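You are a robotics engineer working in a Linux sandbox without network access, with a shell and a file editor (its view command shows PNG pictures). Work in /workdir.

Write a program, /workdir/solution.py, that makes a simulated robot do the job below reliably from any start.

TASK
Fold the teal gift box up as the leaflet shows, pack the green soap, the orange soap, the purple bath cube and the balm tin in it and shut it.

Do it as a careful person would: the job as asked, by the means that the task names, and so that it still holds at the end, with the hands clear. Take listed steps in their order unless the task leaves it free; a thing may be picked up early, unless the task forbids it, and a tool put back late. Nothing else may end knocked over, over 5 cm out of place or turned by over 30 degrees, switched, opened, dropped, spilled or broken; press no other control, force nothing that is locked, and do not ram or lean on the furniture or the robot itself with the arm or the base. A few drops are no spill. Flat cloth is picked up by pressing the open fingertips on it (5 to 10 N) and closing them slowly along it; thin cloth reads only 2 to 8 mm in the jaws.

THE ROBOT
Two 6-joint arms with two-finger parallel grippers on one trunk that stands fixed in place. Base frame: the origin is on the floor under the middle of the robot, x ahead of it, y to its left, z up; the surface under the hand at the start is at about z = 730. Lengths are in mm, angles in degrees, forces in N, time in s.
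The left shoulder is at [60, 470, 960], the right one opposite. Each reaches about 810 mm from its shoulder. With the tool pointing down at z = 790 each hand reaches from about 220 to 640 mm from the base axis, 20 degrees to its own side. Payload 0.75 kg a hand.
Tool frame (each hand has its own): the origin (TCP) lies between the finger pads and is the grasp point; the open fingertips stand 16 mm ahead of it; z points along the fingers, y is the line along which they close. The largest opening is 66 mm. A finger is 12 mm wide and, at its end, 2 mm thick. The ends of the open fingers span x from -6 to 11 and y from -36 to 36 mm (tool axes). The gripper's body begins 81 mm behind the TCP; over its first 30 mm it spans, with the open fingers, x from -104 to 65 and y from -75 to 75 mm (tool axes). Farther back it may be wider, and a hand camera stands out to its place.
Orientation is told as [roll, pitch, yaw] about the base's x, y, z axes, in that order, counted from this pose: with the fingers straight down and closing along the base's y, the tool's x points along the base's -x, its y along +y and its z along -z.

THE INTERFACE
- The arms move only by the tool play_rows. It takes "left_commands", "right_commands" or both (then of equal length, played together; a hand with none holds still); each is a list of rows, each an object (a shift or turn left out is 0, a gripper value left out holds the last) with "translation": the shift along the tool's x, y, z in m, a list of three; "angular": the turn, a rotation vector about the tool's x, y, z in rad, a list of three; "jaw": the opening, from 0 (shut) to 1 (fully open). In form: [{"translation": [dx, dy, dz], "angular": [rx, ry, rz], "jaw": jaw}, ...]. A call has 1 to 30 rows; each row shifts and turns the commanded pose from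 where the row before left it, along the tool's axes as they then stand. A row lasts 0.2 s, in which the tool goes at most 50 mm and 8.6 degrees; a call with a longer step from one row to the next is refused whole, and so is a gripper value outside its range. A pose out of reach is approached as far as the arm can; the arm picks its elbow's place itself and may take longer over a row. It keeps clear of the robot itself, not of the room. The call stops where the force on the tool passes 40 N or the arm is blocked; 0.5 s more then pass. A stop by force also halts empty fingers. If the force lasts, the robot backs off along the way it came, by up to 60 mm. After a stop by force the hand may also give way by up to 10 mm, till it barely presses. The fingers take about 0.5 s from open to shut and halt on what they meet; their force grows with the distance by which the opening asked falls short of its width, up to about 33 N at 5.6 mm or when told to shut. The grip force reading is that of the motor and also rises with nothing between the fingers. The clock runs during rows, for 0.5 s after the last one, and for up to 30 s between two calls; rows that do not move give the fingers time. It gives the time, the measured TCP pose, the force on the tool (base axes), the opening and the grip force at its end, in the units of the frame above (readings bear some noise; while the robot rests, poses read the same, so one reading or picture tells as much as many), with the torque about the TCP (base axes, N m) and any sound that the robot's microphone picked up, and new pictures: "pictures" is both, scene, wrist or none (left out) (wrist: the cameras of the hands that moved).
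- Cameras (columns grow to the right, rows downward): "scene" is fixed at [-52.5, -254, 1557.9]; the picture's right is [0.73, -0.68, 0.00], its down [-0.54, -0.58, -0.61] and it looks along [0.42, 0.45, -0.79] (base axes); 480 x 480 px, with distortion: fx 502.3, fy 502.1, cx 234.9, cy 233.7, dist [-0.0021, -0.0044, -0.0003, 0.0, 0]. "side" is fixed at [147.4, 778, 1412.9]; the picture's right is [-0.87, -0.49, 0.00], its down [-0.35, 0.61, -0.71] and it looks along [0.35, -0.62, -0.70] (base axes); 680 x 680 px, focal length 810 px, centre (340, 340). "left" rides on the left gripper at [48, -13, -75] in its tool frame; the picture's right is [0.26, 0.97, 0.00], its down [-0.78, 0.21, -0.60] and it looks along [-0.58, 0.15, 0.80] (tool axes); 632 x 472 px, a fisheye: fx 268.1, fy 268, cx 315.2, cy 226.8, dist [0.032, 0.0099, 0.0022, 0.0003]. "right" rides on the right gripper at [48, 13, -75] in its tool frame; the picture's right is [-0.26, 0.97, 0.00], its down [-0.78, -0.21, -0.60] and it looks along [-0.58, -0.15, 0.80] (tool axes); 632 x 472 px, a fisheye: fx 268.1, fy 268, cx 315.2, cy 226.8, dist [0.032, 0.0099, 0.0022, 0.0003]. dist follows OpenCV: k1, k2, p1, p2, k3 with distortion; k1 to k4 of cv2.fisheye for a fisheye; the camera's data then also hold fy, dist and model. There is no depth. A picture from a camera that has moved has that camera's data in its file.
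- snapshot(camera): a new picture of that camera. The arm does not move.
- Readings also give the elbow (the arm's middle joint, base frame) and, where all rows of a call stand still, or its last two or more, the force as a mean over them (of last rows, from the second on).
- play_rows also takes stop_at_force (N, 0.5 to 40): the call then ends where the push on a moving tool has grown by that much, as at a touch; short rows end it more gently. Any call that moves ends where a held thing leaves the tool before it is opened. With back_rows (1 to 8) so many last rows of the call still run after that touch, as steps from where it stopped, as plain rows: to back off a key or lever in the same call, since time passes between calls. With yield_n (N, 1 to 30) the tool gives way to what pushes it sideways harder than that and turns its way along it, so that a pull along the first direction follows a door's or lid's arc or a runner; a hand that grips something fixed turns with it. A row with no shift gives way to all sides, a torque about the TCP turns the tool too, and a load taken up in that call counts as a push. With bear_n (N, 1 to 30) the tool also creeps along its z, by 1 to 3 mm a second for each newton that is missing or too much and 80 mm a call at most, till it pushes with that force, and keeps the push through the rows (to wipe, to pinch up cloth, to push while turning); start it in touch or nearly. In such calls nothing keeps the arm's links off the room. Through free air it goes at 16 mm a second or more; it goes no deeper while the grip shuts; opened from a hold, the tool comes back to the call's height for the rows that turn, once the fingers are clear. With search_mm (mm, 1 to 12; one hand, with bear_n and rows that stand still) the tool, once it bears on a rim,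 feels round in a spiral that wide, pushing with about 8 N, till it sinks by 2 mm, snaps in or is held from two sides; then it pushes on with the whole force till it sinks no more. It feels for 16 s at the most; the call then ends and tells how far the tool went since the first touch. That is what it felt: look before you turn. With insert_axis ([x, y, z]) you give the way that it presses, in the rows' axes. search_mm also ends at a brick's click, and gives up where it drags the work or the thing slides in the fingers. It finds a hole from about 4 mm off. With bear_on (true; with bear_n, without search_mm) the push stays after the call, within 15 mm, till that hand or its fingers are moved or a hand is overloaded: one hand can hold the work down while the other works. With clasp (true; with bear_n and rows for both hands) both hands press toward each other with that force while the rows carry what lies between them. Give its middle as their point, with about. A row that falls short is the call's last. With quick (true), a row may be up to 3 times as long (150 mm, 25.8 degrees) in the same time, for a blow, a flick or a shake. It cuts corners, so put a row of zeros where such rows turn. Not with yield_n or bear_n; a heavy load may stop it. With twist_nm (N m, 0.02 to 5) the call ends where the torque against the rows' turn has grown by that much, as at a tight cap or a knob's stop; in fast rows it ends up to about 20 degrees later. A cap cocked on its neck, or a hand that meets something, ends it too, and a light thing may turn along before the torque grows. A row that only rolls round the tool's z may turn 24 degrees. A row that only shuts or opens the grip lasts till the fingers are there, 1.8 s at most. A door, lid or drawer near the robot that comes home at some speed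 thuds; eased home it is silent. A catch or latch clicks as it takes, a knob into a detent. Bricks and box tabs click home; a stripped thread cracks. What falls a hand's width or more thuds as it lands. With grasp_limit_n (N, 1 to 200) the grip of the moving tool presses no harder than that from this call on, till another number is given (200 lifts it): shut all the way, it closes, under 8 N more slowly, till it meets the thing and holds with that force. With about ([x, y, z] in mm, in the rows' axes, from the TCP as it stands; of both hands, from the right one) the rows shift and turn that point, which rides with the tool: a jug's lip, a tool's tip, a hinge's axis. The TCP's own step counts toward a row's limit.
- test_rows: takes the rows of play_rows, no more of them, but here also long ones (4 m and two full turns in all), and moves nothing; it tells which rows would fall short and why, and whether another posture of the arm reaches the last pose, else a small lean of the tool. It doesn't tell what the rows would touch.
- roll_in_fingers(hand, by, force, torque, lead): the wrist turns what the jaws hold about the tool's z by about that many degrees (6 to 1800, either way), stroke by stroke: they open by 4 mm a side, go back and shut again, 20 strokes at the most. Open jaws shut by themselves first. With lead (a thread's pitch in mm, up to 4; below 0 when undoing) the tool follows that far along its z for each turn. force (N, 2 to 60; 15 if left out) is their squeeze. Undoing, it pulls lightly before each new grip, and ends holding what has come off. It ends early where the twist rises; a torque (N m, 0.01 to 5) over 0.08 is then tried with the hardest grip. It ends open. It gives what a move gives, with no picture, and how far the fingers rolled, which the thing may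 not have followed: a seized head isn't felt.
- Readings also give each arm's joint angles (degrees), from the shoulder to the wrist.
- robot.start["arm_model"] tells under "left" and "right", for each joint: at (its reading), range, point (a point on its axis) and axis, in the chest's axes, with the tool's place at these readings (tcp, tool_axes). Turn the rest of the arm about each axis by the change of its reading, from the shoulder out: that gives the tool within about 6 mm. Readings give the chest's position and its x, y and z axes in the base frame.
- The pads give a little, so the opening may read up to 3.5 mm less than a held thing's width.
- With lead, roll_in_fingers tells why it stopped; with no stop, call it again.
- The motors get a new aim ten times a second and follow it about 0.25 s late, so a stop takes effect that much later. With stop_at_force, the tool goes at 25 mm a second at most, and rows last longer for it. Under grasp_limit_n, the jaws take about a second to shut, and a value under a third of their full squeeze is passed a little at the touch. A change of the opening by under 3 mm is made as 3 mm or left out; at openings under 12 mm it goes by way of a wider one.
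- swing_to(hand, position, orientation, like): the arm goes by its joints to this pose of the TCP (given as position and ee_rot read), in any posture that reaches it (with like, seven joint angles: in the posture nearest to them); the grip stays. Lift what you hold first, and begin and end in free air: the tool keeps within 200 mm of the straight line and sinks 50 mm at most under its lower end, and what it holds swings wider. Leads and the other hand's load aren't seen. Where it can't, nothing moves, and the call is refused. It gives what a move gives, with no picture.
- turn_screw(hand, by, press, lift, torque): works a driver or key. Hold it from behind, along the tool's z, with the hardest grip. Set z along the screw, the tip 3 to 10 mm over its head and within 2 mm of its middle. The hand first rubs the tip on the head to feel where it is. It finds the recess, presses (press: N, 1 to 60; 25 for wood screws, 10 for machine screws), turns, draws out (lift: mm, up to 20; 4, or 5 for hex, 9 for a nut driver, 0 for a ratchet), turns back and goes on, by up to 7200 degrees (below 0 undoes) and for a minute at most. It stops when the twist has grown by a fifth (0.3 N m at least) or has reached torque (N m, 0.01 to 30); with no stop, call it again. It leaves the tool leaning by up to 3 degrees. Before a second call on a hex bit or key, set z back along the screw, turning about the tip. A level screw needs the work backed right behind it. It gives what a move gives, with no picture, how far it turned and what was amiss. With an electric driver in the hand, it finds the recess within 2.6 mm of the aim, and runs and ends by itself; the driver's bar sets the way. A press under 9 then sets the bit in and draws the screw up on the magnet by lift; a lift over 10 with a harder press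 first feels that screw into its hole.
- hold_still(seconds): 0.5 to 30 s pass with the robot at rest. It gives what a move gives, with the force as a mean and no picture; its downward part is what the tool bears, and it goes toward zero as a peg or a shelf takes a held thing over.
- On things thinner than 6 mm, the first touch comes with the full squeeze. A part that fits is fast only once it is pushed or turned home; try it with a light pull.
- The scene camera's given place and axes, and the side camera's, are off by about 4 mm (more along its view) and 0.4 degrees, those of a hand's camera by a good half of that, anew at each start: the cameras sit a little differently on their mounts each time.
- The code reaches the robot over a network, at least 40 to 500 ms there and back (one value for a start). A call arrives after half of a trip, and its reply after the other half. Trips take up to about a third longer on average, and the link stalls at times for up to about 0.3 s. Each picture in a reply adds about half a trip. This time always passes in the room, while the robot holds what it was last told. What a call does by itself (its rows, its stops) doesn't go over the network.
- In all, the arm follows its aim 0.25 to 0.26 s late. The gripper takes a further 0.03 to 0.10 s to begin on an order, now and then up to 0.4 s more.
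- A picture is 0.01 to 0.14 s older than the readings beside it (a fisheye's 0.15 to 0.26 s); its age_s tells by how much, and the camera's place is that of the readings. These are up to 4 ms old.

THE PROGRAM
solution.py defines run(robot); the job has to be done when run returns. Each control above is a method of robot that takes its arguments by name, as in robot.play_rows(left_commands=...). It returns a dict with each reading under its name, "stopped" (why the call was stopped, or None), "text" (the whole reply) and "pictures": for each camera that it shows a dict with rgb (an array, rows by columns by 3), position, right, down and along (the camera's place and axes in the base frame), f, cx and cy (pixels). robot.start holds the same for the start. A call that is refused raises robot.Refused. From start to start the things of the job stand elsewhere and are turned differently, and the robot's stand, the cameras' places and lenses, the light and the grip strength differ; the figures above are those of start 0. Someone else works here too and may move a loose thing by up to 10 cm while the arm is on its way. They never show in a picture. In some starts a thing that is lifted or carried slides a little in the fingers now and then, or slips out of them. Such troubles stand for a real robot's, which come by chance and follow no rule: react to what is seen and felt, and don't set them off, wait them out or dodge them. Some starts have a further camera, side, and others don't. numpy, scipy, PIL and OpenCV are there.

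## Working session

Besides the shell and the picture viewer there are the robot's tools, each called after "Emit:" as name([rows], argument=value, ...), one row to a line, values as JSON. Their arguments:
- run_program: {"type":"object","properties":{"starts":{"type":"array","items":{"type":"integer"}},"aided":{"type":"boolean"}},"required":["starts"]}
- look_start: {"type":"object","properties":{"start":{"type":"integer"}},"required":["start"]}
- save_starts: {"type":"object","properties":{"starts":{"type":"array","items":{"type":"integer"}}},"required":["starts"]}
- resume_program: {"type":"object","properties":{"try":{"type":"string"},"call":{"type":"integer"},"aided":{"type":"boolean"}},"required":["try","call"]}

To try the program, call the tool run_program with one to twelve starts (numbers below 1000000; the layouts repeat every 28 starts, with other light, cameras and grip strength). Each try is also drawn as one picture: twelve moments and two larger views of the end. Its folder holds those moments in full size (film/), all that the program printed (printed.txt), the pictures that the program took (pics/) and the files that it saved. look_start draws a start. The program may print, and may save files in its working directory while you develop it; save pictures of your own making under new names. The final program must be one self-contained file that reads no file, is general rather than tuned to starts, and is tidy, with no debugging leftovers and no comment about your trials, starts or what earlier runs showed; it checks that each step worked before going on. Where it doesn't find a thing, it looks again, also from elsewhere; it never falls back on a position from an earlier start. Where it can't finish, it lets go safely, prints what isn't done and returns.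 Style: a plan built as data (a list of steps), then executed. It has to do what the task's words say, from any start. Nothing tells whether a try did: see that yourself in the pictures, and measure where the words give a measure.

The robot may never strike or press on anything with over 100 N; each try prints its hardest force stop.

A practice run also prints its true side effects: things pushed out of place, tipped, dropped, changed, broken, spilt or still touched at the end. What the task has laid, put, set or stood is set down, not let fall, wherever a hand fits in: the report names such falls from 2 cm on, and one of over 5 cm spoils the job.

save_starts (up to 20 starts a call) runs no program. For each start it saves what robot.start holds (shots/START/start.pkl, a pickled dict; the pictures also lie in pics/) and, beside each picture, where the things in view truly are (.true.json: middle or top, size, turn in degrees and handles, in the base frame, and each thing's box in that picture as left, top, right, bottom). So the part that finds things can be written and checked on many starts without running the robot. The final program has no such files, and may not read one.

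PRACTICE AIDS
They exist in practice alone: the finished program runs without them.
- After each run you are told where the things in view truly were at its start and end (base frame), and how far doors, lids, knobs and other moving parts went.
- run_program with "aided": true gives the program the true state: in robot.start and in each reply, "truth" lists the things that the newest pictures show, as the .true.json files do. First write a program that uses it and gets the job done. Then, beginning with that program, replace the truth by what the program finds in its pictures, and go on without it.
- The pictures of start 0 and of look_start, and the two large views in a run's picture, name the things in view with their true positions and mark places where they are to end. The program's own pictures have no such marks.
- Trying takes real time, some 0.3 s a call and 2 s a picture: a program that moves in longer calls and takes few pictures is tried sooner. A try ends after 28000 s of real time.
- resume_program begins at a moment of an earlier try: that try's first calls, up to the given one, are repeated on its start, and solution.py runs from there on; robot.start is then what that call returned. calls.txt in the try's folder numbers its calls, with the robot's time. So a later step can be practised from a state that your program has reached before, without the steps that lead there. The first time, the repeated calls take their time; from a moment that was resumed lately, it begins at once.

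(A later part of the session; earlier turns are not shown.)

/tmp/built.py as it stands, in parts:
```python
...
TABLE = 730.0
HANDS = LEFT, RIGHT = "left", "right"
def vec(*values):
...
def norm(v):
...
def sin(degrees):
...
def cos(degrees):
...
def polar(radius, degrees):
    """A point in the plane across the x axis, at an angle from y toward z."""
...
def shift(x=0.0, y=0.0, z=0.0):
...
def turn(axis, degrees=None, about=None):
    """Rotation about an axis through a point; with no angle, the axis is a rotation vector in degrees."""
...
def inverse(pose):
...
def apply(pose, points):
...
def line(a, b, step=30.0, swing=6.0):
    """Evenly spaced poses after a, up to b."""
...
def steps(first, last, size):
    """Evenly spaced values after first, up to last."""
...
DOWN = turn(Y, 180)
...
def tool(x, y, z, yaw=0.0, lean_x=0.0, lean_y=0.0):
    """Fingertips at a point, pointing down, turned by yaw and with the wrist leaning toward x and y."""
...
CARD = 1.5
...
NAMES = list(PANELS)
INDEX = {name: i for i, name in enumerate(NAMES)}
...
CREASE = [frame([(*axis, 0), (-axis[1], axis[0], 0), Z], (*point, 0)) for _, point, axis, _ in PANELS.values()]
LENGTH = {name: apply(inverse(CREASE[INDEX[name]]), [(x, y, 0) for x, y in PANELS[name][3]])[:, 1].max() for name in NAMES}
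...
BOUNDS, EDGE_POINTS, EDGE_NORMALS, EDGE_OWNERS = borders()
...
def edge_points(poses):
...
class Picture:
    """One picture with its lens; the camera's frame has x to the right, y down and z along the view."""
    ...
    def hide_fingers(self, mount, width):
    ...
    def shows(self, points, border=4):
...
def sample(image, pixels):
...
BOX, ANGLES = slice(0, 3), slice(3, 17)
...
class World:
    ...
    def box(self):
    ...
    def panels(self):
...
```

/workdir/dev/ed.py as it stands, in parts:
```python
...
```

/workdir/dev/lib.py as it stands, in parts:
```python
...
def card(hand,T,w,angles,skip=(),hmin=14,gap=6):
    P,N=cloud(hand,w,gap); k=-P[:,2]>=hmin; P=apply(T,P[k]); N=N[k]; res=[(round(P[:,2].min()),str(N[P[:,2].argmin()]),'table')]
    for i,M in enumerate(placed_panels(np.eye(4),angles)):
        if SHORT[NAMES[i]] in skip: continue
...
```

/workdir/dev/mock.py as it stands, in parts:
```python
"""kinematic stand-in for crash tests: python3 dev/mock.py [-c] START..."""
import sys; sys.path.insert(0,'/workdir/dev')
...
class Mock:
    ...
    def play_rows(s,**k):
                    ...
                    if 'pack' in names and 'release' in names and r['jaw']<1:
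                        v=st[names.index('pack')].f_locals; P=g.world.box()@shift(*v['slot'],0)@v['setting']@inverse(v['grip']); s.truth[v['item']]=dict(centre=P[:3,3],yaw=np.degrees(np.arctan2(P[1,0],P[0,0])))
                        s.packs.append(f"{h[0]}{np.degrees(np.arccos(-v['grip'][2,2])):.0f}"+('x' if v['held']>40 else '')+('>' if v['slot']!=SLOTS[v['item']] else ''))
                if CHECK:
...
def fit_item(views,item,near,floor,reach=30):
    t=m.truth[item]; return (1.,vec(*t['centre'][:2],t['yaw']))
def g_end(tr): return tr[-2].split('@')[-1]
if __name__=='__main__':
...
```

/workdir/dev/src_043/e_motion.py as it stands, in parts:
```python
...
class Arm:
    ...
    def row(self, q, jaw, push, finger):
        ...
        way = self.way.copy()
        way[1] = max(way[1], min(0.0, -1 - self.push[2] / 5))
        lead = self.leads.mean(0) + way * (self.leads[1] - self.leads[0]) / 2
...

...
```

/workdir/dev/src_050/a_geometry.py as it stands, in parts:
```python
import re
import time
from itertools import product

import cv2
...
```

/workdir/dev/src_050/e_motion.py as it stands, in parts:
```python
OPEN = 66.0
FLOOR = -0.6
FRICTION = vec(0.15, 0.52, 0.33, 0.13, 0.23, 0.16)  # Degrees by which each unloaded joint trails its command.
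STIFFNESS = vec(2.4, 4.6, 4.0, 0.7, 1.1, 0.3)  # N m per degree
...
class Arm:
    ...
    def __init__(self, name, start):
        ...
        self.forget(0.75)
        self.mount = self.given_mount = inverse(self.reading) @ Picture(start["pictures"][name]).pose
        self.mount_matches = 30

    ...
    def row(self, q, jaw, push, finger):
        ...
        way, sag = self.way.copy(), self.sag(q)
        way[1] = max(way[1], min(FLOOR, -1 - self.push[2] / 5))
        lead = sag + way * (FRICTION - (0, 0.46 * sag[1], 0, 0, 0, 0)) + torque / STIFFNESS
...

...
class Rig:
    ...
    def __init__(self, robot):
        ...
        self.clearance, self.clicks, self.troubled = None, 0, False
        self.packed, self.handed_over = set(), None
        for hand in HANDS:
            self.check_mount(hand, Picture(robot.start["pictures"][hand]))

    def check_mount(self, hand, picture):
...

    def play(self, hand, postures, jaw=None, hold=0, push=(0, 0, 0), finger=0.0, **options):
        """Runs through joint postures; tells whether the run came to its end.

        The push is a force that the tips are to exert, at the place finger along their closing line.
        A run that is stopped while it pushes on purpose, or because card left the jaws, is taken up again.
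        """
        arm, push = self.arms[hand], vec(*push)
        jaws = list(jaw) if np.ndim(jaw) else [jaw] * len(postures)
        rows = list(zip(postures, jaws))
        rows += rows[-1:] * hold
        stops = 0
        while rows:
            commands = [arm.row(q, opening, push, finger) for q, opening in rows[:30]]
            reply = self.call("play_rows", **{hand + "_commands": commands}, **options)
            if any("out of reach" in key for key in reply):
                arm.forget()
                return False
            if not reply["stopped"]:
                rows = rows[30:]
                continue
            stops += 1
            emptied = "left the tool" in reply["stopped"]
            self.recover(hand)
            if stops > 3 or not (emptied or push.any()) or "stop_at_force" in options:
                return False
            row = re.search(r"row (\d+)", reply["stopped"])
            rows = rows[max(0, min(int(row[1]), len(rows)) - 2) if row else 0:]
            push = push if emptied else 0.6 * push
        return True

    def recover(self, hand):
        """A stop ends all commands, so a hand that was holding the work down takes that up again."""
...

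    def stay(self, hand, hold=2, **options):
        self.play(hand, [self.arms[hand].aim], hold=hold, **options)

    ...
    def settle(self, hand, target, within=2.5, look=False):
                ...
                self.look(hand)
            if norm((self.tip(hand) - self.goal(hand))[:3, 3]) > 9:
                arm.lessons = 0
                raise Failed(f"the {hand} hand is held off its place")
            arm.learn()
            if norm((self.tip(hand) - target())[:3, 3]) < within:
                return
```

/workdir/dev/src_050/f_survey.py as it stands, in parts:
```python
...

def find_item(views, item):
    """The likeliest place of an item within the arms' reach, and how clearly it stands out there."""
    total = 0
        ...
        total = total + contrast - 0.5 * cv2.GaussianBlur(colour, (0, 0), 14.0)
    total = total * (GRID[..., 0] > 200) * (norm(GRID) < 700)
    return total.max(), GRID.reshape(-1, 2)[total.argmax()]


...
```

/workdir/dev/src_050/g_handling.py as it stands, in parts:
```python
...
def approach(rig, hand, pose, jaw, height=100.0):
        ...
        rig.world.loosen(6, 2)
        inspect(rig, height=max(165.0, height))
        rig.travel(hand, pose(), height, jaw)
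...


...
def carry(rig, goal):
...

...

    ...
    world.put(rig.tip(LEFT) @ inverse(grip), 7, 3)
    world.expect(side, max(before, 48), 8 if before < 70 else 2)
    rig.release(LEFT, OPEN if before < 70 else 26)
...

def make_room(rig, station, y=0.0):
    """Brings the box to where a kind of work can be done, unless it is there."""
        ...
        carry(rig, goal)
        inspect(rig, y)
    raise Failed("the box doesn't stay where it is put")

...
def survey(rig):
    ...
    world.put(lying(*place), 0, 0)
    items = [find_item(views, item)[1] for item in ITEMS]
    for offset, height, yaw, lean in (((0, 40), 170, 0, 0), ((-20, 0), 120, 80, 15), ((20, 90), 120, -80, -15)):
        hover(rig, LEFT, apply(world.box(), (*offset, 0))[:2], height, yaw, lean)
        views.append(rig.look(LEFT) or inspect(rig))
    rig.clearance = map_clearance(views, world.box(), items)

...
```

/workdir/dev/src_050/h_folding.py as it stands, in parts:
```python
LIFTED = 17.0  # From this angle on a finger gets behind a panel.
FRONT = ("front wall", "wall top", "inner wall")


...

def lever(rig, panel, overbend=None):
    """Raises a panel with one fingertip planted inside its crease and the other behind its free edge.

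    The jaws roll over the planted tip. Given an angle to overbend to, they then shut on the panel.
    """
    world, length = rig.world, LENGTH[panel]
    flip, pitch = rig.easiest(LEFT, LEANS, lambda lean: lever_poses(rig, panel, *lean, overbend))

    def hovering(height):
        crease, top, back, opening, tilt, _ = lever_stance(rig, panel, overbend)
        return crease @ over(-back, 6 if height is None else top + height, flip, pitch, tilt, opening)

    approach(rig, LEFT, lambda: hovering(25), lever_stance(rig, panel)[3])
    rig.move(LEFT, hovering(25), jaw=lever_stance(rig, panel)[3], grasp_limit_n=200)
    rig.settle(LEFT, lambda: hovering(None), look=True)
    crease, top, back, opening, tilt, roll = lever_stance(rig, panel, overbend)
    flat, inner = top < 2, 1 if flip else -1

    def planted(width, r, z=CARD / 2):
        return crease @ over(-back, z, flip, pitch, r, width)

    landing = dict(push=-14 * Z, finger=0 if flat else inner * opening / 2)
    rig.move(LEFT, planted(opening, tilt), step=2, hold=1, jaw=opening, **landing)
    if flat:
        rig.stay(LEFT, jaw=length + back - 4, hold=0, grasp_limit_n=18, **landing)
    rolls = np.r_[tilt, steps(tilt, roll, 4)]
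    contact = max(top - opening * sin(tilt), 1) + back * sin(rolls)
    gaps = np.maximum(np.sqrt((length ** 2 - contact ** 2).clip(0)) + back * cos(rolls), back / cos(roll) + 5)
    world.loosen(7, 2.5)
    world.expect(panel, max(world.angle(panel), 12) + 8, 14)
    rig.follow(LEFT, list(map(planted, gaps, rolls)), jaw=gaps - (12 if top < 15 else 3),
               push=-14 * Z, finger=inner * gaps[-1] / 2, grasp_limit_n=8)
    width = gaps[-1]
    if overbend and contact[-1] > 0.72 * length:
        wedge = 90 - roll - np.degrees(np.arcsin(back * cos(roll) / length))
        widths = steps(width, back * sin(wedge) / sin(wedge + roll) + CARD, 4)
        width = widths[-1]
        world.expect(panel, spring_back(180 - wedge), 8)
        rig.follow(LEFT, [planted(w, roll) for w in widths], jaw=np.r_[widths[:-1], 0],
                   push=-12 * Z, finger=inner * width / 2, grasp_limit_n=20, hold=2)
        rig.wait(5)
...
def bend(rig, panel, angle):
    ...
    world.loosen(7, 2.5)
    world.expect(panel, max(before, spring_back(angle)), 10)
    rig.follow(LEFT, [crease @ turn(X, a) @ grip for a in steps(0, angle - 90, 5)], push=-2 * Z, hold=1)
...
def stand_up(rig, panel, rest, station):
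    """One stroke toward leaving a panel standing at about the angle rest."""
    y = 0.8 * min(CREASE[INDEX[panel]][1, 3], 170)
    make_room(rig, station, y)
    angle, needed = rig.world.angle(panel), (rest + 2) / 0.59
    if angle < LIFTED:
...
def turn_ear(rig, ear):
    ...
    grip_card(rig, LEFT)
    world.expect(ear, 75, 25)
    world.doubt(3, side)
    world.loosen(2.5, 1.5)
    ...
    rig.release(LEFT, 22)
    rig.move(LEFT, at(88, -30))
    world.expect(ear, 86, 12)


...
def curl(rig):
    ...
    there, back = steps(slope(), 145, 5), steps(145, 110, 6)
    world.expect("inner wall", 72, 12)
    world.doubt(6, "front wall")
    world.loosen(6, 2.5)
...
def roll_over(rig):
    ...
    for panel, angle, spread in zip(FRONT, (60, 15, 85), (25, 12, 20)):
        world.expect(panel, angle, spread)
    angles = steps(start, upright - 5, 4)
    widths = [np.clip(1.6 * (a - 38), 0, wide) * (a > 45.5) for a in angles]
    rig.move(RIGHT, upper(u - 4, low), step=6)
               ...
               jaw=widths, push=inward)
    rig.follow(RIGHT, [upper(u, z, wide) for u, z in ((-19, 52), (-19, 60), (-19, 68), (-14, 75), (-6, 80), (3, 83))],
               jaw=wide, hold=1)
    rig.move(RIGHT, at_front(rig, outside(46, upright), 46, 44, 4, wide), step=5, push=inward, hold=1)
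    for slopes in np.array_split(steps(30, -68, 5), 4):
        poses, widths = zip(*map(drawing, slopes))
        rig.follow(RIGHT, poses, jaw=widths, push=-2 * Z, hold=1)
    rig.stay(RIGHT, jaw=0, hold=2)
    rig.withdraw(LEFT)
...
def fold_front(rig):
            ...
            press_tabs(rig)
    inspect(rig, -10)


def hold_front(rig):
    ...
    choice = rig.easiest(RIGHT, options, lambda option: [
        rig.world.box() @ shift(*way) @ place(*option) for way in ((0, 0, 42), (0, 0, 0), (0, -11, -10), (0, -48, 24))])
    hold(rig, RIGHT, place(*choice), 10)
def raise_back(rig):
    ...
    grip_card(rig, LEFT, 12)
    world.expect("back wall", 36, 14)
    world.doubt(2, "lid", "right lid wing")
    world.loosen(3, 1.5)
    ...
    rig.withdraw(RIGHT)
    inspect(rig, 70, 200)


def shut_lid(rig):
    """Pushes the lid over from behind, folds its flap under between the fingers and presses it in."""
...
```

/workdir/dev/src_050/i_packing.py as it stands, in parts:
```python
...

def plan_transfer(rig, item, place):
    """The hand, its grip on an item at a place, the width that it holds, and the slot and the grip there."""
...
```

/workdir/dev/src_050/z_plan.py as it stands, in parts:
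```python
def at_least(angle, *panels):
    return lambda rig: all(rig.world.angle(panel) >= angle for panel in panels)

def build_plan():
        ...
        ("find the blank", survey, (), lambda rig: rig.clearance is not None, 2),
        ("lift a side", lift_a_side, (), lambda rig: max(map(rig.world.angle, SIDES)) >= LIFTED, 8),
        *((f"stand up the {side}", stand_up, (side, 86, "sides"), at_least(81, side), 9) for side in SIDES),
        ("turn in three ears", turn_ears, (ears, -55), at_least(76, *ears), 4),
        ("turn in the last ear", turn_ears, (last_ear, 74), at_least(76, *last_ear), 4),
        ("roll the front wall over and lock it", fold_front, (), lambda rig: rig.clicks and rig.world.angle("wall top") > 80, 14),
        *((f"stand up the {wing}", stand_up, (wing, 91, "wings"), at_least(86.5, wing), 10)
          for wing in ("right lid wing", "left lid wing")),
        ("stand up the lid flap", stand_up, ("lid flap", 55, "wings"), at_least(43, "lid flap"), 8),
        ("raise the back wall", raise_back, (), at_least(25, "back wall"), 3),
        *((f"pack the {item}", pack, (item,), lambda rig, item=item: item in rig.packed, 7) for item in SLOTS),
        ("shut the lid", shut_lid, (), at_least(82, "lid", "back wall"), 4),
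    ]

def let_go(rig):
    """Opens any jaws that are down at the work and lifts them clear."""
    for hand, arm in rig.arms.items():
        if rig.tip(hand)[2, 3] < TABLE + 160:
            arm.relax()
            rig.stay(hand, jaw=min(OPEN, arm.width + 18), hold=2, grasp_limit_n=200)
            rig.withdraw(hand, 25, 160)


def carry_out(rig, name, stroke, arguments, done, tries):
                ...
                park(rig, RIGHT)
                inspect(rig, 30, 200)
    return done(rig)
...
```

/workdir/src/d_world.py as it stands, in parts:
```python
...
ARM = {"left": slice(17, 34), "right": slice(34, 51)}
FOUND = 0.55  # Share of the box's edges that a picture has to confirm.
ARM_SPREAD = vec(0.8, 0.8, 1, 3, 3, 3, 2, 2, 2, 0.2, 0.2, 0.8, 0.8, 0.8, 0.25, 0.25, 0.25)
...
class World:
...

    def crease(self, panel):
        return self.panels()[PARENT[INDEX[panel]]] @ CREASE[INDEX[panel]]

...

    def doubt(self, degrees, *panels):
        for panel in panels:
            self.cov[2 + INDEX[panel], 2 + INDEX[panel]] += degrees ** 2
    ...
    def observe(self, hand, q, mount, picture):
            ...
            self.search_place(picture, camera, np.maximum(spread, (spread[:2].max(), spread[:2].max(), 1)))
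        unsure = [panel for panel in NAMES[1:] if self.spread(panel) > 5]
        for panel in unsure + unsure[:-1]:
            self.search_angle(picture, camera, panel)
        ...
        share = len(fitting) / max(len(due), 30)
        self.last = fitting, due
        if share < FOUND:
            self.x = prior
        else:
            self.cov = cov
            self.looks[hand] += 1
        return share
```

```bash
cd /workdir; python3 - <<'E'
import sys; sys.path.insert(0,'dev')
from ed import *
sub('d','FOUND = 0.55  # Share','FOUND = 0.6  # Share')
sub('d','''        self.last = fitting, due
        if share < FOUND:
            self.x = prior
        else:
            self.cov = cov
            self.looks[hand] += 1
        return share''','''        if share < FOUND:
            self.x = prior
            return share
        self.cov = cov
        self.looks[hand] += 1
        fitting, due = (np.bincount(EDGE_OWNERS[k], minlength=len(NAMES)) for k in (fitting, due))
        self.doubt(30, *(name for name, a, b in list(zip(NAMES, fitting, due))[1:] if b >= 15 and a < 0.12 * b))
        return share

    def foresee(self, hand, q, mount, picture):
        """How many edge points a picture like this one would show from a posture, and the spreads that it would leave."""
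        k, pixels, normal, free = self.outline(picture, self.tip(hand, q) @ mount)
        if free.sum() < 12:
            return 0, np.sqrt(np.diag(self.cov))
        clear = free & (sample(picture.card, pixels[None])[0] != 0)
        slopes = self.misses(hand, q, mount, picture, k[clear], pixels[clear], normal[clear])[1]
        return clear.sum(), np.sqrt(np.diag(np.linalg.inv(np.linalg.inv(self.cov) + 0.05 * slopes.T @ slopes)))''')
sub('d','''        unsure = [panel for panel in NAMES[1:] if self.spread(panel) > 5]
''','''        unsure = self.unsure()
''')
sub('d','''    def crease(self, panel):
''','''    def unsure(self):
        return [panel for panel in NAMES[1:] if self.spread(panel) > 5]

    def height(self):
        return edge_points(self.panels())[:, 2].max() - TABLE

    def crease(self, panel):
''')
sub('d','''    def doubt(self, degrees, *panels):
''','''    def attempt(self, panel, angle, spread):
        """Expects a panel at an angle, without ruling out that it stays as it is."""
        self.expect(panel, angle, max(spread, abs(angle - self.angle(panel)) / 2.5))

    def doubt(self, degrees, *panels):
''')
sub('e','FLOOR = -0.6\n','')
sub('e','min(FLOOR, -1 - self.push[2] / 5)','min(0.0, -1 - self.push[2] / 5)')
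sub('e','''        self.mount = self.given_mount = inverse(self.reading) @ Picture(start["pictures"][name]).pose
''','''        self.sight = Picture(start["pictures"][name])
        self.mount = self.given_mount = inverse(self.reading) @ self.sight.pose
''')
sub('e','''        self.packed, self.handed_over = set(), None
        for hand in HANDS:
            self.check_mount(hand, Picture(robot.start["pictures"][hand]))
''','''        self.packed, self.places, self.handed_over, self.stances = set(), {}, None, Counter()
        for hand, arm in self.arms.items():
            self.check_mount(hand, arm.sight)
            arm.sight.hide_fingers(arm.mount, OPEN)
''')
sub('a','import time\n','import time\nfrom collections import Counter\n')
redo('e','play','''
    def play(self, hand, postures, jaw=None, hold=0, push=(0, 0, 0), finger=0.0, **options):
        """Runs through joint postures; tells whether the run came to its end.

        The push is a force that the tips are to exert, at the place finger along their closing line.
        The jaws' opening and the push are given for all postures or for each.
        A run that is stopped while it pushes on purpose, or because card left the jaws, is taken up again.
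        """
        arm, pushes = self.arms[hand], np.broadcast_to(push, (len(postures), 3))
        rows = list(zip(postures, jaw if np.ndim(jaw) else [jaw] * len(postures), pushes))
        rows += rows[-1:] * hold
        stops, share = 0, 1.0
        while rows:
            commands = [arm.row(q, opening, share * force, finger) for q, opening, force in rows[:30]]
            reply = self.call("play_rows", **{hand + "_commands": commands}, **options)
            if any("out of reach" in key for key in reply):
                arm.forget()
                return False
            if not reply["stopped"]:
                rows = rows[30:]
                continue
            stops += 1
            emptied = "left the tool" in reply["stopped"]
            self.recover(hand)
            if stops > 3 or not (emptied or pushes.any()):
                return False
            row = re.search(r"row (\\d+)", reply["stopped"])
            rows = rows[max(0, min(int(row[1]), len(rows)) - 2) if row else 0:]
            share *= 1.0 if emptied else 0.6
        return True
''')
sub('e','''    def stay(self, hand, hold=2, **options):
''','''    def check_place(self, hand, within=9.0):
        if norm((self.tip(hand) - self.goal(hand))[:3, 3]) > within:
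            self.arms[hand].lessons = 0
            raise Failed(f"the {hand} hand is held off its place")

    def stay(self, hand, hold=2, **options):
''')
sub('e','''            if norm((self.tip(hand) - self.goal(hand))[:3, 3]) > 9:
                arm.lessons = 0
                raise Failed(f"the {hand} hand is held off its place")
            arm.learn()
''','''            self.check_place(hand)
            arm.learn()
''')

redo('g','park','''
def park(rig, hand):
    if norm(rig.goal(hand)[:3, 3] - PARKED[hand][:3, 3]) > 30:
        rig.travel(hand, PARKED[hand], max(130, rig.world.height() + 50) if hand == LEFT else 130, jaw=OPEN)
''')
redo('g','hover','''
def camera_over(point, height, yaw=0.0, lean=0.0):
    return shift(*point[:2], TABLE + height) @ turn(Z, yaw) @ tool(48, 0, 0, 0, 0, lean)


def hover(rig, hand, point, height, yaw=0.0, lean=0.0):
    """Takes the hand's camera to a height over a point, or as near to it as the arm can."""
    shoulder = rig.arms[hand].chain.shoulder[:2]
    for nearer in np.arange(0, 0.6, 0.04):
        pose = camera_over(point + nearer * (shoulder + (330, 0) - point), height, yaw, lean)
        if rig.reach(hand, [pose]):
            return rig.travel(hand, pose, height, jaw=OPEN)
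    raise Failed(f"the {hand} camera can't be taken there")


def best_view(rig, height, used):
    """The left hand's pose at a height from which its camera would tell most about the box."""
    world, arm, options = rig.world, rig.arms[LEFT], []
    for x, y, yaw in product((-80, 0, 80), (-60, 20, 100, 180), (-90, 0, 90)):
        pose = camera_over(apply(world.box(), (x, y, 0)), height, yaw)
        for q in rig.reach(LEFT, [pose]):
            count, spreads = world.foresee(LEFT, q, arm.mount, arm.sight)
            cost = spreads[ANGLES].clip(1.5).sum() + 200 / (count + 1) + 0.004 * np.abs(q - arm.aim).sum()
            options.append((cost + 10 * sum(np.abs(q - other).max() < 14 for other in used), pose))
    if not options:
        raise Failed("the left camera can't be taken over the box")
    return min(options, key=lambda option: option[0])[1]
''')
redo('g','inspect','''
def inspect(rig):
    """Measures the box from above, from as many places as its uncertain panels need.

    Where it isn't found, looks again from higher up and searches more widely.
    """
    world, used, misses, view = rig.world, [], 0, None
    while len(used) < 4 + misses and misses < 4:
        height = min(max(160, world.height() + 40) + 30 * misses, 260)
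        rig.travel(LEFT, best_view(rig, height, used), height, jaw=OPEN)
        used.append(rig.arms[LEFT].aim)
        seen = rig.look(LEFT)
        view = seen or view
        if seen and set(world.unsure()) <= {"wall top"}:
            break
        if not view:
            world.loosen(*((8, 3), (25, 8), (35, 15), (35, 15))[misses])
            world.doubt(8, *(panel for panel in NAMES[1:] if world.spread(panel) > 2))
            misses += 1
    if not view:
        raise Failed("the box isn't found")
    return view
''')
sub('g','inspect(rig, height=max(165.0, height))','inspect(rig)')
sub('g','def make_room(rig, station, y=0.0):','def make_room(rig, station):')
sub('g','        inspect(rig, y)\n','        inspect(rig)\n')
sub('g','''    for hand in HANDS:
        park(rig, hand, 200)
''','''    for hand in HANDS:
        rig.travel(hand, PARKED[hand], 200, jaw=OPEN)
''')
sub('g','''    items = [find_item(views, item)[1] for item in ITEMS]
''','''    rig.places = {item: find_item(views, item)[1] for item in ITEMS}
''')
sub('g','map_clearance(views, world.box(), items)','map_clearance(views, world.box(), rig.places.values())')
sub('g','world.expect(side, max(before, 48), 8 if before < 70 else 2)','world.attempt(side, max(before, 48), 8 if before < 70 else 2)')
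E
```

```text
(no output)
```

```bash
cd /workdir; python3 - <<'E'
import sys; sys.path.insert(0,'dev')
from ed import *
redo('h','lever','''
def lever(rig, panel, overbend=None):
    """Raises a panel with one fingertip planted inside its crease and the other behind its free edge.

    The jaws roll over the planted tip. Given an angle to overbend to, they then shut on the panel.
    """
    world, length = rig.world, LENGTH[panel]
    leans = {lean: cost + 70 * rig.stances[panel, lean[0]] * (not overbend) for lean, cost in LEANS.items()}
    flip, pitch = rig.easiest(LEFT, leans, lambda lean: lever_poses(rig, panel, *lean, overbend))

    def hovering(height):
        crease, top, back, opening, tilt, _ = lever_stance(rig, panel, overbend)
        return crease @ over(-back, 6 if height is None else top + height, flip, pitch, tilt, opening)

    approach(rig, LEFT, lambda: hovering(25), lever_stance(rig, panel)[3])
    rig.move(LEFT, hovering(25), jaw=lever_stance(rig, panel)[3], grasp_limit_n=200)
    rig.settle(LEFT, lambda: hovering(None), 2, look=True)
    crease, top, back, opening, tilt, roll = lever_stance(rig, panel, overbend)
    flat, low, inner = top < 2, top < 15, 1 if flip else -1
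    if flat:
        tilt += (0, -1, 1)[rig.stances[panel, flip] % 3]
        rig.stances[panel, flip] += 1

    def planted(width, r, z=CARD / 2):
        return crease @ over(-back, z + 2 * sin(max(r, 0)), flip, pitch, r, width)

    finger = 0 if flat else inner * opening / 2
    rig.move(LEFT, planted(opening, tilt), step=2, jaw=opening, push=-2 * Z, finger=finger)
    rig.stay(LEFT, hold=1, push=-(14 if low else 11) * Z, finger=finger)
    if low:
        snug = np.sqrt(length ** 2 - top ** 2) + back - 4
        rig.stay(LEFT, jaw=snug, hold=0, grasp_limit_n=14 if flat else 7, push=-14 * Z, finger=finger)
    rolls = np.r_[tilt, steps(tilt, 22, 1.8), steps(22, roll, 4)] if low else np.r_[tilt, steps(tilt, roll, 4)]
    firm = 19 if top < 5 else 14 if low else 11
    presses = np.interp(rolls, (0, 8, 20, 34), (min(firm, 14), firm, firm, 11))
    contact = max(top - opening * sin(tilt), 1) + back * sin(rolls)
    gaps = np.maximum(np.sqrt((length ** 2 - contact ** 2).clip(0)) + back * cos(rolls), back / cos(roll) + 5)
    world.loosen(7, 2.5)
    world.expect(panel, max(world.angle(panel), 8) + 6, 14)
    rig.follow(LEFT, list(map(planted, gaps, rolls)), jaw=gaps - (12 if low else 3),
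               push=-np.outer(presses, Z), finger=inner * gaps[-1] / 2, grasp_limit_n=8)
    width = gaps[-1]
    if overbend and contact[-1] > 0.72 * length:
        wedge = 90 - roll - np.degrees(np.arcsin(back * cos(roll) / length))
        widths = steps(width, back * sin(wedge) / sin(wedge + roll) + CARD, 4)
        width = widths[-1]
        world.expect(panel, spring_back(180 - wedge) - 4, 10)
        rig.follow(LEFT, [planted(w, roll) for w in widths], jaw=np.r_[widths[:-1], 0],
                   push=-10 * Z, finger=inner * width / 2, grasp_limit_n=20, hold=2)
        rig.wait(5)
    widths = steps(width, OPEN, 14)
    easing = [planted(w, roll - 10 * (k + 1) / len(widths), 6) for k, w in enumerate(widths)]
    rig.follow(LEFT, [planted(width, roll, 2), planted(width, roll, 4)] + easing, jaw=[None, None, *widths], grasp_limit_n=200)
    rig.release(LEFT, OPEN)
    rig.move(LEFT, crease @ over(-back - 5, length + 20, flip, pitch, roll / 2, OPEN))
''')
sub('h','world.expect(panel, max(before, spring_back(angle)), 10)','world.attempt(panel, max(before, spring_back(angle)), 10)')
sub('h','''    y = 0.8 * min(CREASE[INDEX[panel]][1, 3], 170)
    make_room(rig, station, y)
''','''    make_room(rig, station)
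''')
sub('h','    inspect(rig, y)\n','    inspect(rig)\n')
sub('h','''    rig.move(LEFT, at(88, -30))
    world.expect(ear, 86, 12)
''','''    rig.move(LEFT, at(88, -30))
''')
sub('h','    world.expect(ear, 75, 25)\n','    world.attempt(ear, 84, 12)\n')
sub('h','    world.expect("inner wall", 72, 12)\n','    world.attempt("inner wall", 72, 12)\n')
sub('h','''    rig.follow(RIGHT, [upper(u, z, wide) for u, z in ((-19, 52), (-19, 60), (-19, 68), (-14, 75), (-6, 80), (3, 83))],
               jaw=wide, hold=1)
    rig.move(RIGHT, at_front(rig, outside(46, upright), 46, 44, 4, wide), step=5, push=inward, hold=1)
    for slopes in np.array_split(steps(30, -68, 5), 4):
        poses, widths = zip(*map(drawing, slopes))
        rig.follow(RIGHT, poses, jaw=widths, push=-2 * Z, hold=1)
''','''    crossing = vec((-19, 52, 58), (-19, 60, 64), (-17, 65, 66), (-11, 70, 66), (-2, 74, 66), (7, 77, 64), (13, 78, 60), (18, 79, 54))
    rig.follow(RIGHT, [upper(*point) for point in crossing], jaw=crossing[:, 2], hold=1)
    for slopes in np.array_split(steps(35, -68, 5), 4):
        poses, widths = zip(*map(drawing, slopes))
        rig.follow(RIGHT, poses, jaw=widths, push=-2 * Z, hold=1)
        rig.check_place(RIGHT, 11)
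''')
sub('h','''        world.expect(panel, angle, spread)
    angles =''','''        world.expect(panel, angle, spread)
    world.doubt(4, *SIDES)
    angles =''')
sub('h','    inspect(rig, -10)\n','    inspect(rig)\n')
sub('h','    inspect(rig, 70, 200)\n','    inspect(rig)\n')
sub('h','    world.expect("back wall", 36, 14)\n','    world.attempt("back wall", 36, 14)\n')
redo('h','shut_lid','''
def astride(rig, lid, roll, opening):
    """The rear fingertip on the lid, LID_SPAN from its end; the jaws rolled forward from the lid's plane."""
    point = vec(LID_PLACE, 59.6, 53.9) + polar(LENGTH["lid"] - LID_SPAN, 90 + lid) + polar(CARD / 2, lid)
    return rig.world.box() @ shift(*point) @ turn(X, lid + roll - 90) @ shift(y=-opening / 2) @ DOWN


def tuck_flap(rig):
    """Pushes the lid over from behind, folds its flap under between the fingers and leads that in behind the front wall."""
    world = rig.world

    def behind(back, lid, off=0.0):
        """The shut tips on the lid's back."""
        slope = back + lid
        point = (vec(LID_PLACE, 59.6, 0) + polar(53.9, back) + polar(np.interp(slope, (50, 80, 140), (105, 90, 77)), slope)
                 + polar(np.interp(slope, (40, 90, 140), (14, 3, 1)) + off, slope - 90))
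        return world.box() @ tool(*point, 0, 0, np.interp(slope, (90, 140), (50, 44)))

    def folding(flap):
        """Roll and opening that put the front fingertip on the flap at this angle."""
        _, along, under = LID_SPAN * Y + CARD / 2 * Z + polar(27, flap) + polar(CARD / 2, flap - 90)
        return np.degrees(np.arctan2(under, along)), np.hypot(along, under)

    for hand in HANDS:
        park(rig, hand)
    hold_front(rig)
    back, lid = min(world.angle("back wall"), 90), min(world.angle("lid"), 50)
    rig.travel(LEFT, shift(*35 * world.box()[:3, 1]) @ behind(back, lid, 14), world.height() + 60, jaw=0)
    rig.move(LEFT, behind(back, lid), step=10)
    for panel, angle, spread in zip(LID, (55, 45, 45), (15, 18, 15)):
        world.expect(panel, angle, spread)
    world.loosen(4, 2)
    rig.follow(LEFT, [behind(a, lid) for a in steps(back, 90, 5)] + [behind(90, a) for a in steps(lid, 50, 5)], hold=1)
    widths = [14, 28, 42, 58]
    rig.follow(LEFT, [astride(rig, 50, -4, w) for w in widths], jaw=widths, hold=1)
    rolls, widths = zip((2, 58), (8, 58), (14, 58), *map(folding, steps(37, 115, 7)))
    rig.follow(LEFT, [astride(rig, 50, r, w) for r, w in zip(rolls, widths)], jaw=widths, hold=1)
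    roll, width = rolls[-1], widths[-1]
    rig.follow(LEFT, [astride(rig, a, roll, width) for a in steps(50, 73, 3)], hold=1)
    rig.check_place(LEFT, 11)
    rig.withdraw(RIGHT, 50)
    rig.follow(LEFT, [astride(rig, 73, r, width + 12) for r in steps(roll, -4, 6)], jaw=width + 12, hold=1)
    park(rig, RIGHT)
    rig.follow(LEFT, [astride(rig, a, -4, width + 12) for a in steps(73, 90, 3)], push=-3 * Z, hold=2)


def press_lid(rig):
    """Presses home a lid whose flap is in."""
    start = rig.world.angle("lid")
    rig.travel(LEFT, astride(rig, start - 15, -4, 0), 130, jaw=0)
    rig.follow(LEFT, [astride(rig, a, -4, 0) for a in steps(start - 15, 90, 3)], push=-6 * Z, hold=3)


def shut_lid(rig):
    """One stroke toward a shut lid; whether the box's inside still shows tells where to look for the lid."""
    world = rig.world
    if world.angle("back wall") > 80 and world.angle("lid") > 72:
        press_lid(rig)
    else:
        tuck_flap(rig)
    rig.withdraw(LEFT, height=215)
    rig.wait(4)
    hover(rig, LEFT, apply(world.box(), (0, -50, 0))[:2], 215)
    view = rig.view(LEFT)
    inside = apply(world.box(), np.stack(np.meshgrid(np.arange(-60, 61, 2), np.arange(-40, 41, 2), [0]), -1)[:, :, 0])
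    bare = (from_above(view, view[0].card, TABLE + 40, inside[..., :2]) < 0).astype(np.uint8)
    covered = not cv2.erode(bare, np.ones((8, 8), np.uint8), borderValue=0).any()
    for panel, *guess in zip(LID, *((88, 85, 88), (2, 7, 3)) if covered else ((52, 48, 42), (10, 10, 12))):
        world.expect(panel, *guess)
    world.loosen(8, 3)
    inspect(rig)
''')
sub('h','''FRONT = ("front wall", "wall top", "inner wall")
''','''FRONT, LID = ("front wall", "wall top", "inner wall"), ("back wall", "lid", "lid flap")
LID_PLACE, LID_SPAN = 58.0, 35.0  # Where a finger guides the lid: from the lid's middle line and from its end.
''')
sub('h','''(0, 0, 42), (0, 0, 0), (0, -11, -10), (0, -48, 24))])''','''(0, 0, 42), (0, 0, 0), (0, -36, 38))])''')

sub('z','''    return lambda rig: all(rig.world.angle(panel) >= angle for panel in panels)''',
'''    return lambda rig: all(rig.world.angle(panel) >= angle and panel not in rig.world.unsure() for panel in panels)''')
sub('z','>= LIFTED, 8)','>= LIFTED, 12)')
sub('z','at_least(81, side), 9)','at_least(81, side), 12)')
sub('z','> 80, 14)','> 80, 18)')
sub('z','at_least(86.5, wing), 10)','at_least(86.5, wing), 14)')
sub('z','at_least(43, "lid flap"), 8)','at_least(43, "lid flap"), 12)')
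sub('z','at_least(82, "lid", "back wall"), 4)','at_least(84, "lid", "back wall"), 5)')
redo('z','let_go','''
def let_go(rig):
    """Opens any jaws that are down at the work and lifts them clear; a hand that holds the work down goes last."""
    for hand, arm in sorted(rig.arms.items(), key=lambda item: norm(item[1].push)):
        if rig.tip(hand)[2, 3] < TABLE + 150:
            arm.relax()
            rig.stay(hand, jaw=min(OPEN, arm.width + 18), hold=2, grasp_limit_n=200)
            rig.withdraw(hand, 25, 160)
''')
sub('z','inspect(rig, 30, 200)','inspect(rig)')
E
grep -n "park(rig" src/*.py | grep -v "^src/g.*def"
```

```text
src/g_handling.py:261:    park(rig, LEFT)
src/h_folding.py:212:    park(rig, RIGHT)
src/h_folding.py:342:    park(rig, RIGHT)
src/h_folding.py:349:        park(rig, RIGHT)
src/h_folding.py:388:    park(rig, LEFT)
src/h_folding.py:430:        park(rig, hand)
src/h_folding.py:448:    park(rig, RIGHT)
src/i_packing.py:133:        park(rig, LEFT, 220)
src/i_packing.py:136:    park(rig, *((RIGHT,) if hand == LEFT else (LEFT, 220)))
src/z_plan.py:46:                park(rig, RIGHT)
```

```bash
cd /workdir; python3 dev/tr.py 043_25 | tail -8 | cut -c1-170; python3 - <<'E'
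import sys; sys.path.insert(0,'dev')
from cam import start, truth
import numpy as np
for n in range(28):
    t=truth(n); print(n, *[f"{k.split()[-2][:3]}{[int(v) for v in t[k]['centre'][:2]]}" for k in ('balm tin','purple bath cube','orange soap','green soap','bamboo soap board','teal gift box') if k in t], int(t['teal gift box']['yaw']))
E
```

```text
725 FAILED Failed('neither arm can take the balm tin to the box') ['pack:1780', 'plan_transfer:1733']
728 ## balm tin | @342 178 -0
733 FAILED Failed('neither arm can take the balm tin to the box') ['pack:1780', 'plan_transfer:1733']
736 ## balm tin | @343 178 -0
741 FAILED Failed('neither arm can take the balm tin to the box') ['pack:1780', 'plan_transfer:1733']
744 ## balm tin | @342 178 -0
749 FAILED Failed('neither arm can take the balm tin to the box') ['pack:1780', 'plan_transfer:1733']
752 ## end @342 178 -0
0 bal[399, -108] bat[279, -106] ora[339, -47] gre[340, -167] soa[339, -107] gif[323, 251] -116
1 bal[383, -134] bat[326, -28] ora[407, -52] gre[302, -111] soa[355, -81] gif[393, 296] -23
2 bal[367, -175] bat[317, -65] ora[396, -94] gre[288, -146] soa[342, -120] gif[374, 193] 17
3 bal[475, -143] bat[403, -47] ora[486, -58] gre[391, -132] soa[439, -95] gif[521, 242] -36
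4 bal[461, -233] bat[529, -134] ora[545, -216] gre[445, -151] gif[492, 203] -32
5 bal[462, -195] bat[361, -130] ora[443, -111] gre[381, -214] soa[412, -163] gif[371, 217] 169
6 bal[327, -170] bat[309, -289] ora[259, -222] gre[378, -237] gif[325, 149] -97
7 bal[473, -305] bat[357, -276] ora[428, -232] gre[402, -349] soa[415, -291] gif[418, 128] -15
8 bal[464, -105] bat[358, -161] ora[382, -80] gre[440, -185] soa[411, -133] gif[330, 149] -102
9 bal[487, -247] bat[406, -158] ora[490, -161] gre[403, -244] soa[447, -203] gif[341, 120] -109
10 bal[363, -266] bat[482, -254] ora[430, -320] gre[415, -200] soa[422, -260] gif[433, 150] 178
11 bal[500, -114] bat[497, -234] ora[438, -174] gre[559, -174] gif[409, 167] -56
12 bal[429, -197] bat[357, -294] ora[344, -211] gre[442, -280] soa[393, -245] gif[371, 151] -45
13 bal[336, -29] bat[438, -92] ora[357, -113] gre[417, -9] soa[387, -61] gif[364, 239] -70
14 bal[380, -143] bat[443, -41] ora[463, -123] gre[360, -62] soa[412, -92] gif[367, 320] -107
15 bal[384, -190] bat[395, -70] ora[450, -134] gre[330, -125] soa[390, -130] gif[446, 249] 1
16 bal[472, -126] bat[430, -13] ora[507, -47] gre[395, -92] soa[451, -69] gif[381, 276] 39
17 bal[352, -122] bat[466, -160] ora[391, -199] gre[426, -84] soa[409, -141] gif[468, 186] -13
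18 bal[361, -67] bat[398, -181] ora[322, -144] gre[436, -104] soa[379, -124] gif[340, 207] -58
19 bal[421, -15] bat[388, -131] ora[346, -58] gre[463, -88] soa[404, -73] gif[380, 225] -8
20 bal[385, -142] bat[270, -176] ora[309, -102] gre[346, -216] soa[328, -159] gif[446, 228] -37
21 bal[370, -215] bat[429, -110] ora[453, -191] gre[346, -134] soa[400, -162] gif[449, 206] -23
22 bal[328, -197] bat[281, -86] ora[359, -117] gre[249, -166] soa[304, -141] gif[337, 117] -84
23 bal[373, -181] bat[302, -278] ora[288, -195] gre[387, -264] soa[338, -229] gif[371, 107] -26
24 bal[493, -130] bat[419, -36] ora[502, -45] gre[410, -122] soa[456, -83] gif[494, 263] -8
25 bal[434, -86] bat[399, 28] ora[473, -10] gre[360, -48] soa[417, -29] gif[442, 369] -10
26 bal[483, -152] bat[379, -213] ora[399, -131] gre[463, -233] gif[381, 109] -23
27 bal[453, -305] bat[373, -215] ora[457, -219] gre[369, -301] soa[413, -260] gif[478, 65] -26
```

```bash
cd /workdir; cat > /tmp/pl.py <<'E'
import sys; sys.path.insert(0,'/workdir/dev')
exec(open('/workdir/dev/lib.py').read())
from cam import start, truth
class R:
    def __init__(s,n): s.start=start(n)
n=25; g=Rig(R(n)); w=g.world
w.x[ANGLES]=angles_of(rs=90,ls=90,rfe=88,lfe=88,rbe=87,lbe=87,fw=90,wt=90,iw=90,bw=36,flap=51,rlw=89,llw=90)
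for bx in (330,342,355):
  for by in (100,130,150,165,178,190):
    w.x[:3]=bx,by,0; out=[]
    for item in SLOTS:
        t=truth(n)[item]
        try:
            hand,grip,held,slot,setting=plan_transfer(g,item,vec(*t['centre'][:2],t['yaw'])); out.append(f"{hand[0]}{np.degrees(np.arccos(-grip[2,2])):.0f}{'>' if slot!=SLOTS[item] else ''}")
        except Failed: out.append('--')
    print(bx,by,*out)
E
python3 /tmp/pl.py; python3 - <<'E'
import sys; sys.path.insert(0,'/workdir/dev')
exec(open('/workdir/dev/lib.py').read())
ch,seen=load(glob.glob('/workdir/runs/043_start25')[0]+'/seen.pkl'); s=seen[-1]; print(s['x'][17:34],s['x'][34:],s['true'])
E
```

```text
330 100 r9> l18 r21 r13
330 130 l30 l0 r21> l13
330 150 l30 l0 l18 l13
330 165 l30 l0 l18 l13
330 178 l30 l0 l18 l13
330 190 l30 l0 l18 l13
342 100 r13> l7 r21 r13
342 130 l30 l0 r21> l13
342 150 l30 l0 l18 l13
342 165 l30 l0 l18 l13
342 178 l30 l0 l18 l13
342 190 l30 l0 l18 l13
355 100 l30 l7 r24 r13
355 130 l30 l0 l18 l13
355 150 l30 l0 l18 l13
355 165 l30 l0 l18 l13
355 178 l30 l0 l18 l13
355 190 l30 l0 l18 l13
[-2.3  0.2 -0.8  6.5  1.6  1.9  1.   2.2 -2.  -0.3 -0.1  0.  -0.  -0.  -0.  -0.   0. ] [ 0.2 -0.1  0.1 -1.  -0.8  4.7 -0.9 -2.2 -3.5  0.1  0.1  0.   0.  -0.   0.   0.   0. ] {'box': ([341.0, 180.0, 731.0], 0.0, 0), 'green soap': ([361.0, -57.0, 747.0], 68.0, 0), 'orange soap': ([474.0, -16.0, 747.0], 61.0, 0), 'purple bath cube': ([399.0, 15.0, 747.0], 77.0, 0), 'balm tin': ([437.0, -93.0, 747.0], 64.0, 0), 'wall top': 88.6, 'front wall': 89.5, 'inner wall': 90.6, 'left front ear': 89.6, 'left side': 89.2, 'right front ear': 89.6, 'right side': 89.2, 'back wall': 40.3, 'left back ear': 88.7, 'bamboo soap board': ([418.0, -37.0, 734.0], 64.0, 0), 'left lid wing': 90.2, 'lid': -1.8, 'right back ear': 86.3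, 'right lid wing': 90.2, 'lid flap': 54.3}
```

```bash
cd /workdir; python3 - <<'E'
import sys; sys.path.insert(0,'dev')
from ed import *
s=open(path('i')).read(); i=s.index('def plan_transfer')
s=s[:i]+'''def slot(rig, point):
    return rig.world.box() @ shift(*point, CARD / 2)


def stopover(rig):
    """A free place on the table between the hands."""
    points = GRID[::3, ::3].reshape(-1, 2)
    room = rig.clearance[::3, ::3].ravel()
    before = apply(inverse(rig.world.box()), np.c_[points, np.zeros(len(points))])[:, 1] + 60
    cost = norm(points - (360, 0)) + 10 * (30 - room).clip(0) + 10 * (45 + before).clip(0) + 10 * (270 - points[:, 0]).clip(0)
    return resting((*points[cost.argmin()], 0), 0)


def plan_transfer(rig, item, place):
    """The hand, its grip on an item at a place, the width that it holds, and where it sets the item down with what grip."""
    length, width = ITEMS[item]
    boxed, best, least = in_box(rig, place), None, np.inf
    targets = [(slot(rig, SLOTS[item]), 0, HANDS)]
    if not boxed:
        targets += [(slot(rig, HANDOVER), 220, [RIGHT]), (stopover(rig), 700, [RIGHT])]
    for target, detour, hands in targets:
        for lean, hand, side, turned in product(np.arange(0.5, 38, 3), hands, (1, -1), range(0, 360, 30 if item == "balm tin" else 90)):
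            held, behind = (length, 0) if turned % 180 else (width, (length - width) / 2)
            cost = detour + 6 * lean + 10 * (held - width)
            if cost < least:
                grip = item_grip(turned, side * lean, behind)
                cost += awkwardness(rig, hand, resting(place, CARD if boxed else BOARD) @ grip, held + 14)
            if cost < least:
                setting = item_grip(-90 * side, side * lean, behind)
                cost += awkwardness(rig, hand, target @ setting, held + 11)
            if cost < least:
                best, least = (hand, grip, held, target, setting), cost
    return best


def spot_item(rig, view, item, near=None, reach=30):
    """How well an item's shape fits in a hand's view, and its place; the fit is 0 where not even its colour shows."""
    clear, point = find_item([view], item, near)
    fit, place = fit_item([view], item, point, TABLE + (CARD if in_box(rig, point) else BOARD), reach)
    return fit * (clear > 0.06), place


def locate(rig, item):
    """Finds an item, from the fixed cameras and from the right hand; one that is seen but doesn't lie flat is a last resort."""
    views, tried, best = rig.fixed_views(), [], (0.0, None)
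    spots = [rig.places[item], np.median(list(rig.places.values()), 0), vec(330, 40), vec(330, -240), vec(460, -200), vec(460, 0)]
    while spots and best[0] < 0.75:
        clear, point = find_item(views, item)
        tried.append(point if clear > 0.1 and all(norm(point - other) > 40 for other in tried) else spots.pop(0))
        hover(rig, RIGHT, tried[-1] - (55, 0), 170)
        views.append(rig.view(RIGHT))
        best = max(best, spot_item(rig, views[-1], item), key=lambda found: found[0])
    if best[0] < 0.4:
        raise Failed(f"the {item} isn't found")
    rig.places[item] = best[1][:2]
    return best[1]


def take(rig, hand, item, place, grip, held):
    """Looks at an item from close by, feels for what it lies on and grips it."""
    floor = CARD if in_box(rig, place) else BOARD
    rig.travel(hand, resting(place, 66) @ grip, 100 if hand == RIGHT else rig.world.height() + 50, jaw=OPEN)
    fit, found = spot_item(rig, rig.view(hand), item, place[:2], 14)
    if fit < 0.4 or norm(found[:2] - place[:2]) > 25:
        raise Failed(f"the {item} isn't where it was")
    period = {"balm tin": 1, "purple bath cube": 90}.get(item, 180)
    found[2] = place[2] + (found[2] - place[2] + period / 2) % period - period / 2
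    rig.move(hand, resting(found, 56) @ grip, jaw=held + 14 if fit > 0.75 or floor == CARD else OPEN, grasp_limit_n=200)
    rig.settle(hand, lambda: resting(found, floor + 22) @ grip)
    rig.move(hand, resting(found, 0 if floor == BOARD else floor) @ grip, step=4, hold=2)
    felt = (rig.tip(hand) - resting(found, -2) @ grip)[2, 3]
    if felt > 16:
        raise Failed(f"a finger has landed on the {item}")
    if floor == BOARD and felt > 5:
        rig.move(hand, resting(found, BOARD) @ grip, hold=1)
    rig.stay(hand, jaw=0, hold=5, grasp_limit_n=12)
    if not 12 < rig.arms[hand].width < 56:
        raise Failed(f"the {item} isn't in the jaws")


def set_down(rig, hand, item, target, grip):
    """Carries a held item to a place, sees how it sits in the jaws, lowers it until it rests and lets go."""
    arm = rig.arms[hand]
    rig.travel(hand, shift(z=66) @ target @ grip, 72)
    if arm.width < 12:
        raise Failed(f"the {item} has slipped out")
    held = rig.tip(hand) @ inverse(grip)
    fit, found = fit_item([rig.view(hand)], item, held[:2, 3], held[2, 3], 14)
    along = np.cross(grip[:3, 1], Z)
    slid = apply(inverse(held), (*found[:2], held[2, 3])) @ along * (fit > 0.75)
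    for share in (1.0, 0.7, 0.4, 0.0):
        pose = target @ shift(*-share * slid * along) @ grip
        if np.isfinite(awkwardness(rig, hand, pose, arm.width + 11)):
            break
    rig.settle(hand, lambda: shift(z=24) @ pose, 3)
    rig.move(hand, shift(z=-1) @ pose, step=4, hold=2)
    rig.release(hand, min(OPEN, arm.width + 12))
    rig.move(hand, shift(z=66) @ pose, step=15)
    rig.release(hand, OPEN)


def pack(rig, item):
    """Takes an item, sets it down in the box or on its way there, and looks where it lies."""
    place, rig.handed_over = rig.handed_over, None
    if place is None:
        park(rig, LEFT)
        place = locate(rig, item)
    transfer = plan_transfer(rig, item, place)
    if in_box(rig, place) and (not transfer or rig.stances[item] >= 4):
        rig.packed.add(item)
        return
    if not transfer:
        raise Failed(f"neither arm can take the {item} to the box")
    hand, grip, held, target, setting = transfer
    rig.stances[item] += 1
    park(rig, RIGHT if hand == LEFT else LEFT)
    take(rig, hand, item, place, grip, held)
    origin = rig.goal(hand) @ inverse(grip)
    try:
        set_down(rig, hand, item, target, setting)
    except Failed:
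        if 12 < rig.arms[hand].width < 56 and rig.arms[hand].grip > 4:
            set_down(rig, hand, item, origin, grip)
        raise
    rig.world.loosen(3, 1)
    fit, found = spot_item(rig, rig.look(hand) or rig.view(hand), item, target[:2, 3], 14)
    if fit > 0.6 and norm(slot(rig, SLOTS[item])[:2, 3] - found[:2]) < 16:
        rig.packed.add(item)
    elif fit > 0.6:
        rig.handed_over = found
'''
open(path('i'),'w').write(s)
sub('f','''def find_item(views, item):
    """The likeliest place of an item within the arms' reach, and how clearly it stands out there."""''','''def find_item(views, item, near=None):
    """How clearly an item stands out at its likeliest place, near a point or within the arms' reach, and that place."""''')
sub('f','''    total = total * (GRID[..., 0] > 200) * (norm(GRID) < 700)
''','''    total = total * ((GRID[..., 0] > 200) & (norm(GRID) < 700) if near is None else norm(GRID - near) < 40)
''')
sub('z','item in rig.packed, 7)','item in rig.packed, 9)')
sub('dev/mock.py',"v['slot'],0)@v['setting']","0,0,0)@inverse(g.world.box())@v['target']@v['setting']")
sub('dev/mock.py',"shift(*0,0,0)","np.eye(4)")
sub('dev/mock.py',"('>' if v['slot']!=SLOTS[v['item']] else '')","('T' if not in_box(g,v['target'][:2,3]) else '>' if norm((v['target']-slot(g,SLOTS[v['item']]))[:3,3])>3 else '')")
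sub('dev/mock.py','''    t=m.truth[item]; return (1.,vec(*t['centre'][:2],t['yaw']))
''','''    t=m.truth[item]; return (1.,vec(*(t['centre'][:2] if floor<770 else near),t['yaw']))
def find_item(views,item,near=None): return 1.,vec(*m.truth[item]['centre'][:2])
''')
E
cat > /tmp/sp.py <<'E'
import sys; sys.path.insert(0,'/workdir/dev')
exec(open('/workdir/dev/lib.py').read())
import types
for run in ('043_start3','043_start4','043_start5','043_start13'):
    ch,seen=load(rundir(run)+'/seen.pkl')
    for s in seen:
        if 'pack' not in s['where'] and 'locate' not in s['where']: continue
        w=World(ch); w.x=s['x']; g=types.SimpleNamespace(world=w); p=picture_of(run,s); view=(p,w.tip(s['hand'],s['q'])@s['mount']); out=[]
        for item in ITEMS:
            if item not in s['true']: continue
            clear,pt=find_item([view],item); fit,pl=spot_item(g,view,item); c=s['true'][item][0]
            out.append(f"{item[0]}:{clear:.2f},{fit:.2f},{norm(pl[:2]-c[:2]):.0f}"+('' if item in s['fresh'] else '?'))
        print(run[9:],s['call'],s['hand'][0],*out)
E
python3 /tmp/sp.py > /tmp/sp.txt; python3 - <<'E'
import re,numpy as np
rows=[(k,float(c),float(f),int(e),q) for l in open('/tmp/sp.txt') for k,c,f,e,q in re.findall(r'(\w):([\d.-]+),([\d.-]+),(\d+)(\??)',l)]
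for k in 'gopb':
    for good in (1,0):
        r=[x for x in rows if x[0]==k and (x[3]<22)==good and (good or not x[4] or 1)]
        print(k,'near' if good else 'far ',len(r),'clear',np.histogram([x[1] for x in r],[-1,.03,.06,.1,.15,.2,2])[0],'fit',np.histogram([x[2] for x in r],[-1,.01,.4,.5,.6,.75,1,3])[0])
E
```

```text
g near 48 clear [ 0  0  0  0  0 48] fit [ 0  0  0  0  0  0 48]
g far  49 clear [ 0  3  9  7 12 18] fit [ 4  0  0  0  5 31  9]
o near 62 clear [ 0  0  8  3  8 43] fit [ 0  0  0  0  6 13 43]
o far  35 clear [ 1  6  3 11  8  6] fit [ 8  0  1  0 14  6  6]
p near 71 clear [ 0  0  0  2  1 68] fit [ 0  0  0  0  2  2 67]
p far  26 clear [22  1  0  1  1  1] fit [23  0  0  1  1  0  1]
b near 70 clear [ 0  0  0  1  1 68] fit [ 0  0  0  0  1  1 68]
b far  27 clear [16  3  2  6  0  0] fit [19  0  0  0  6  2  0]
```

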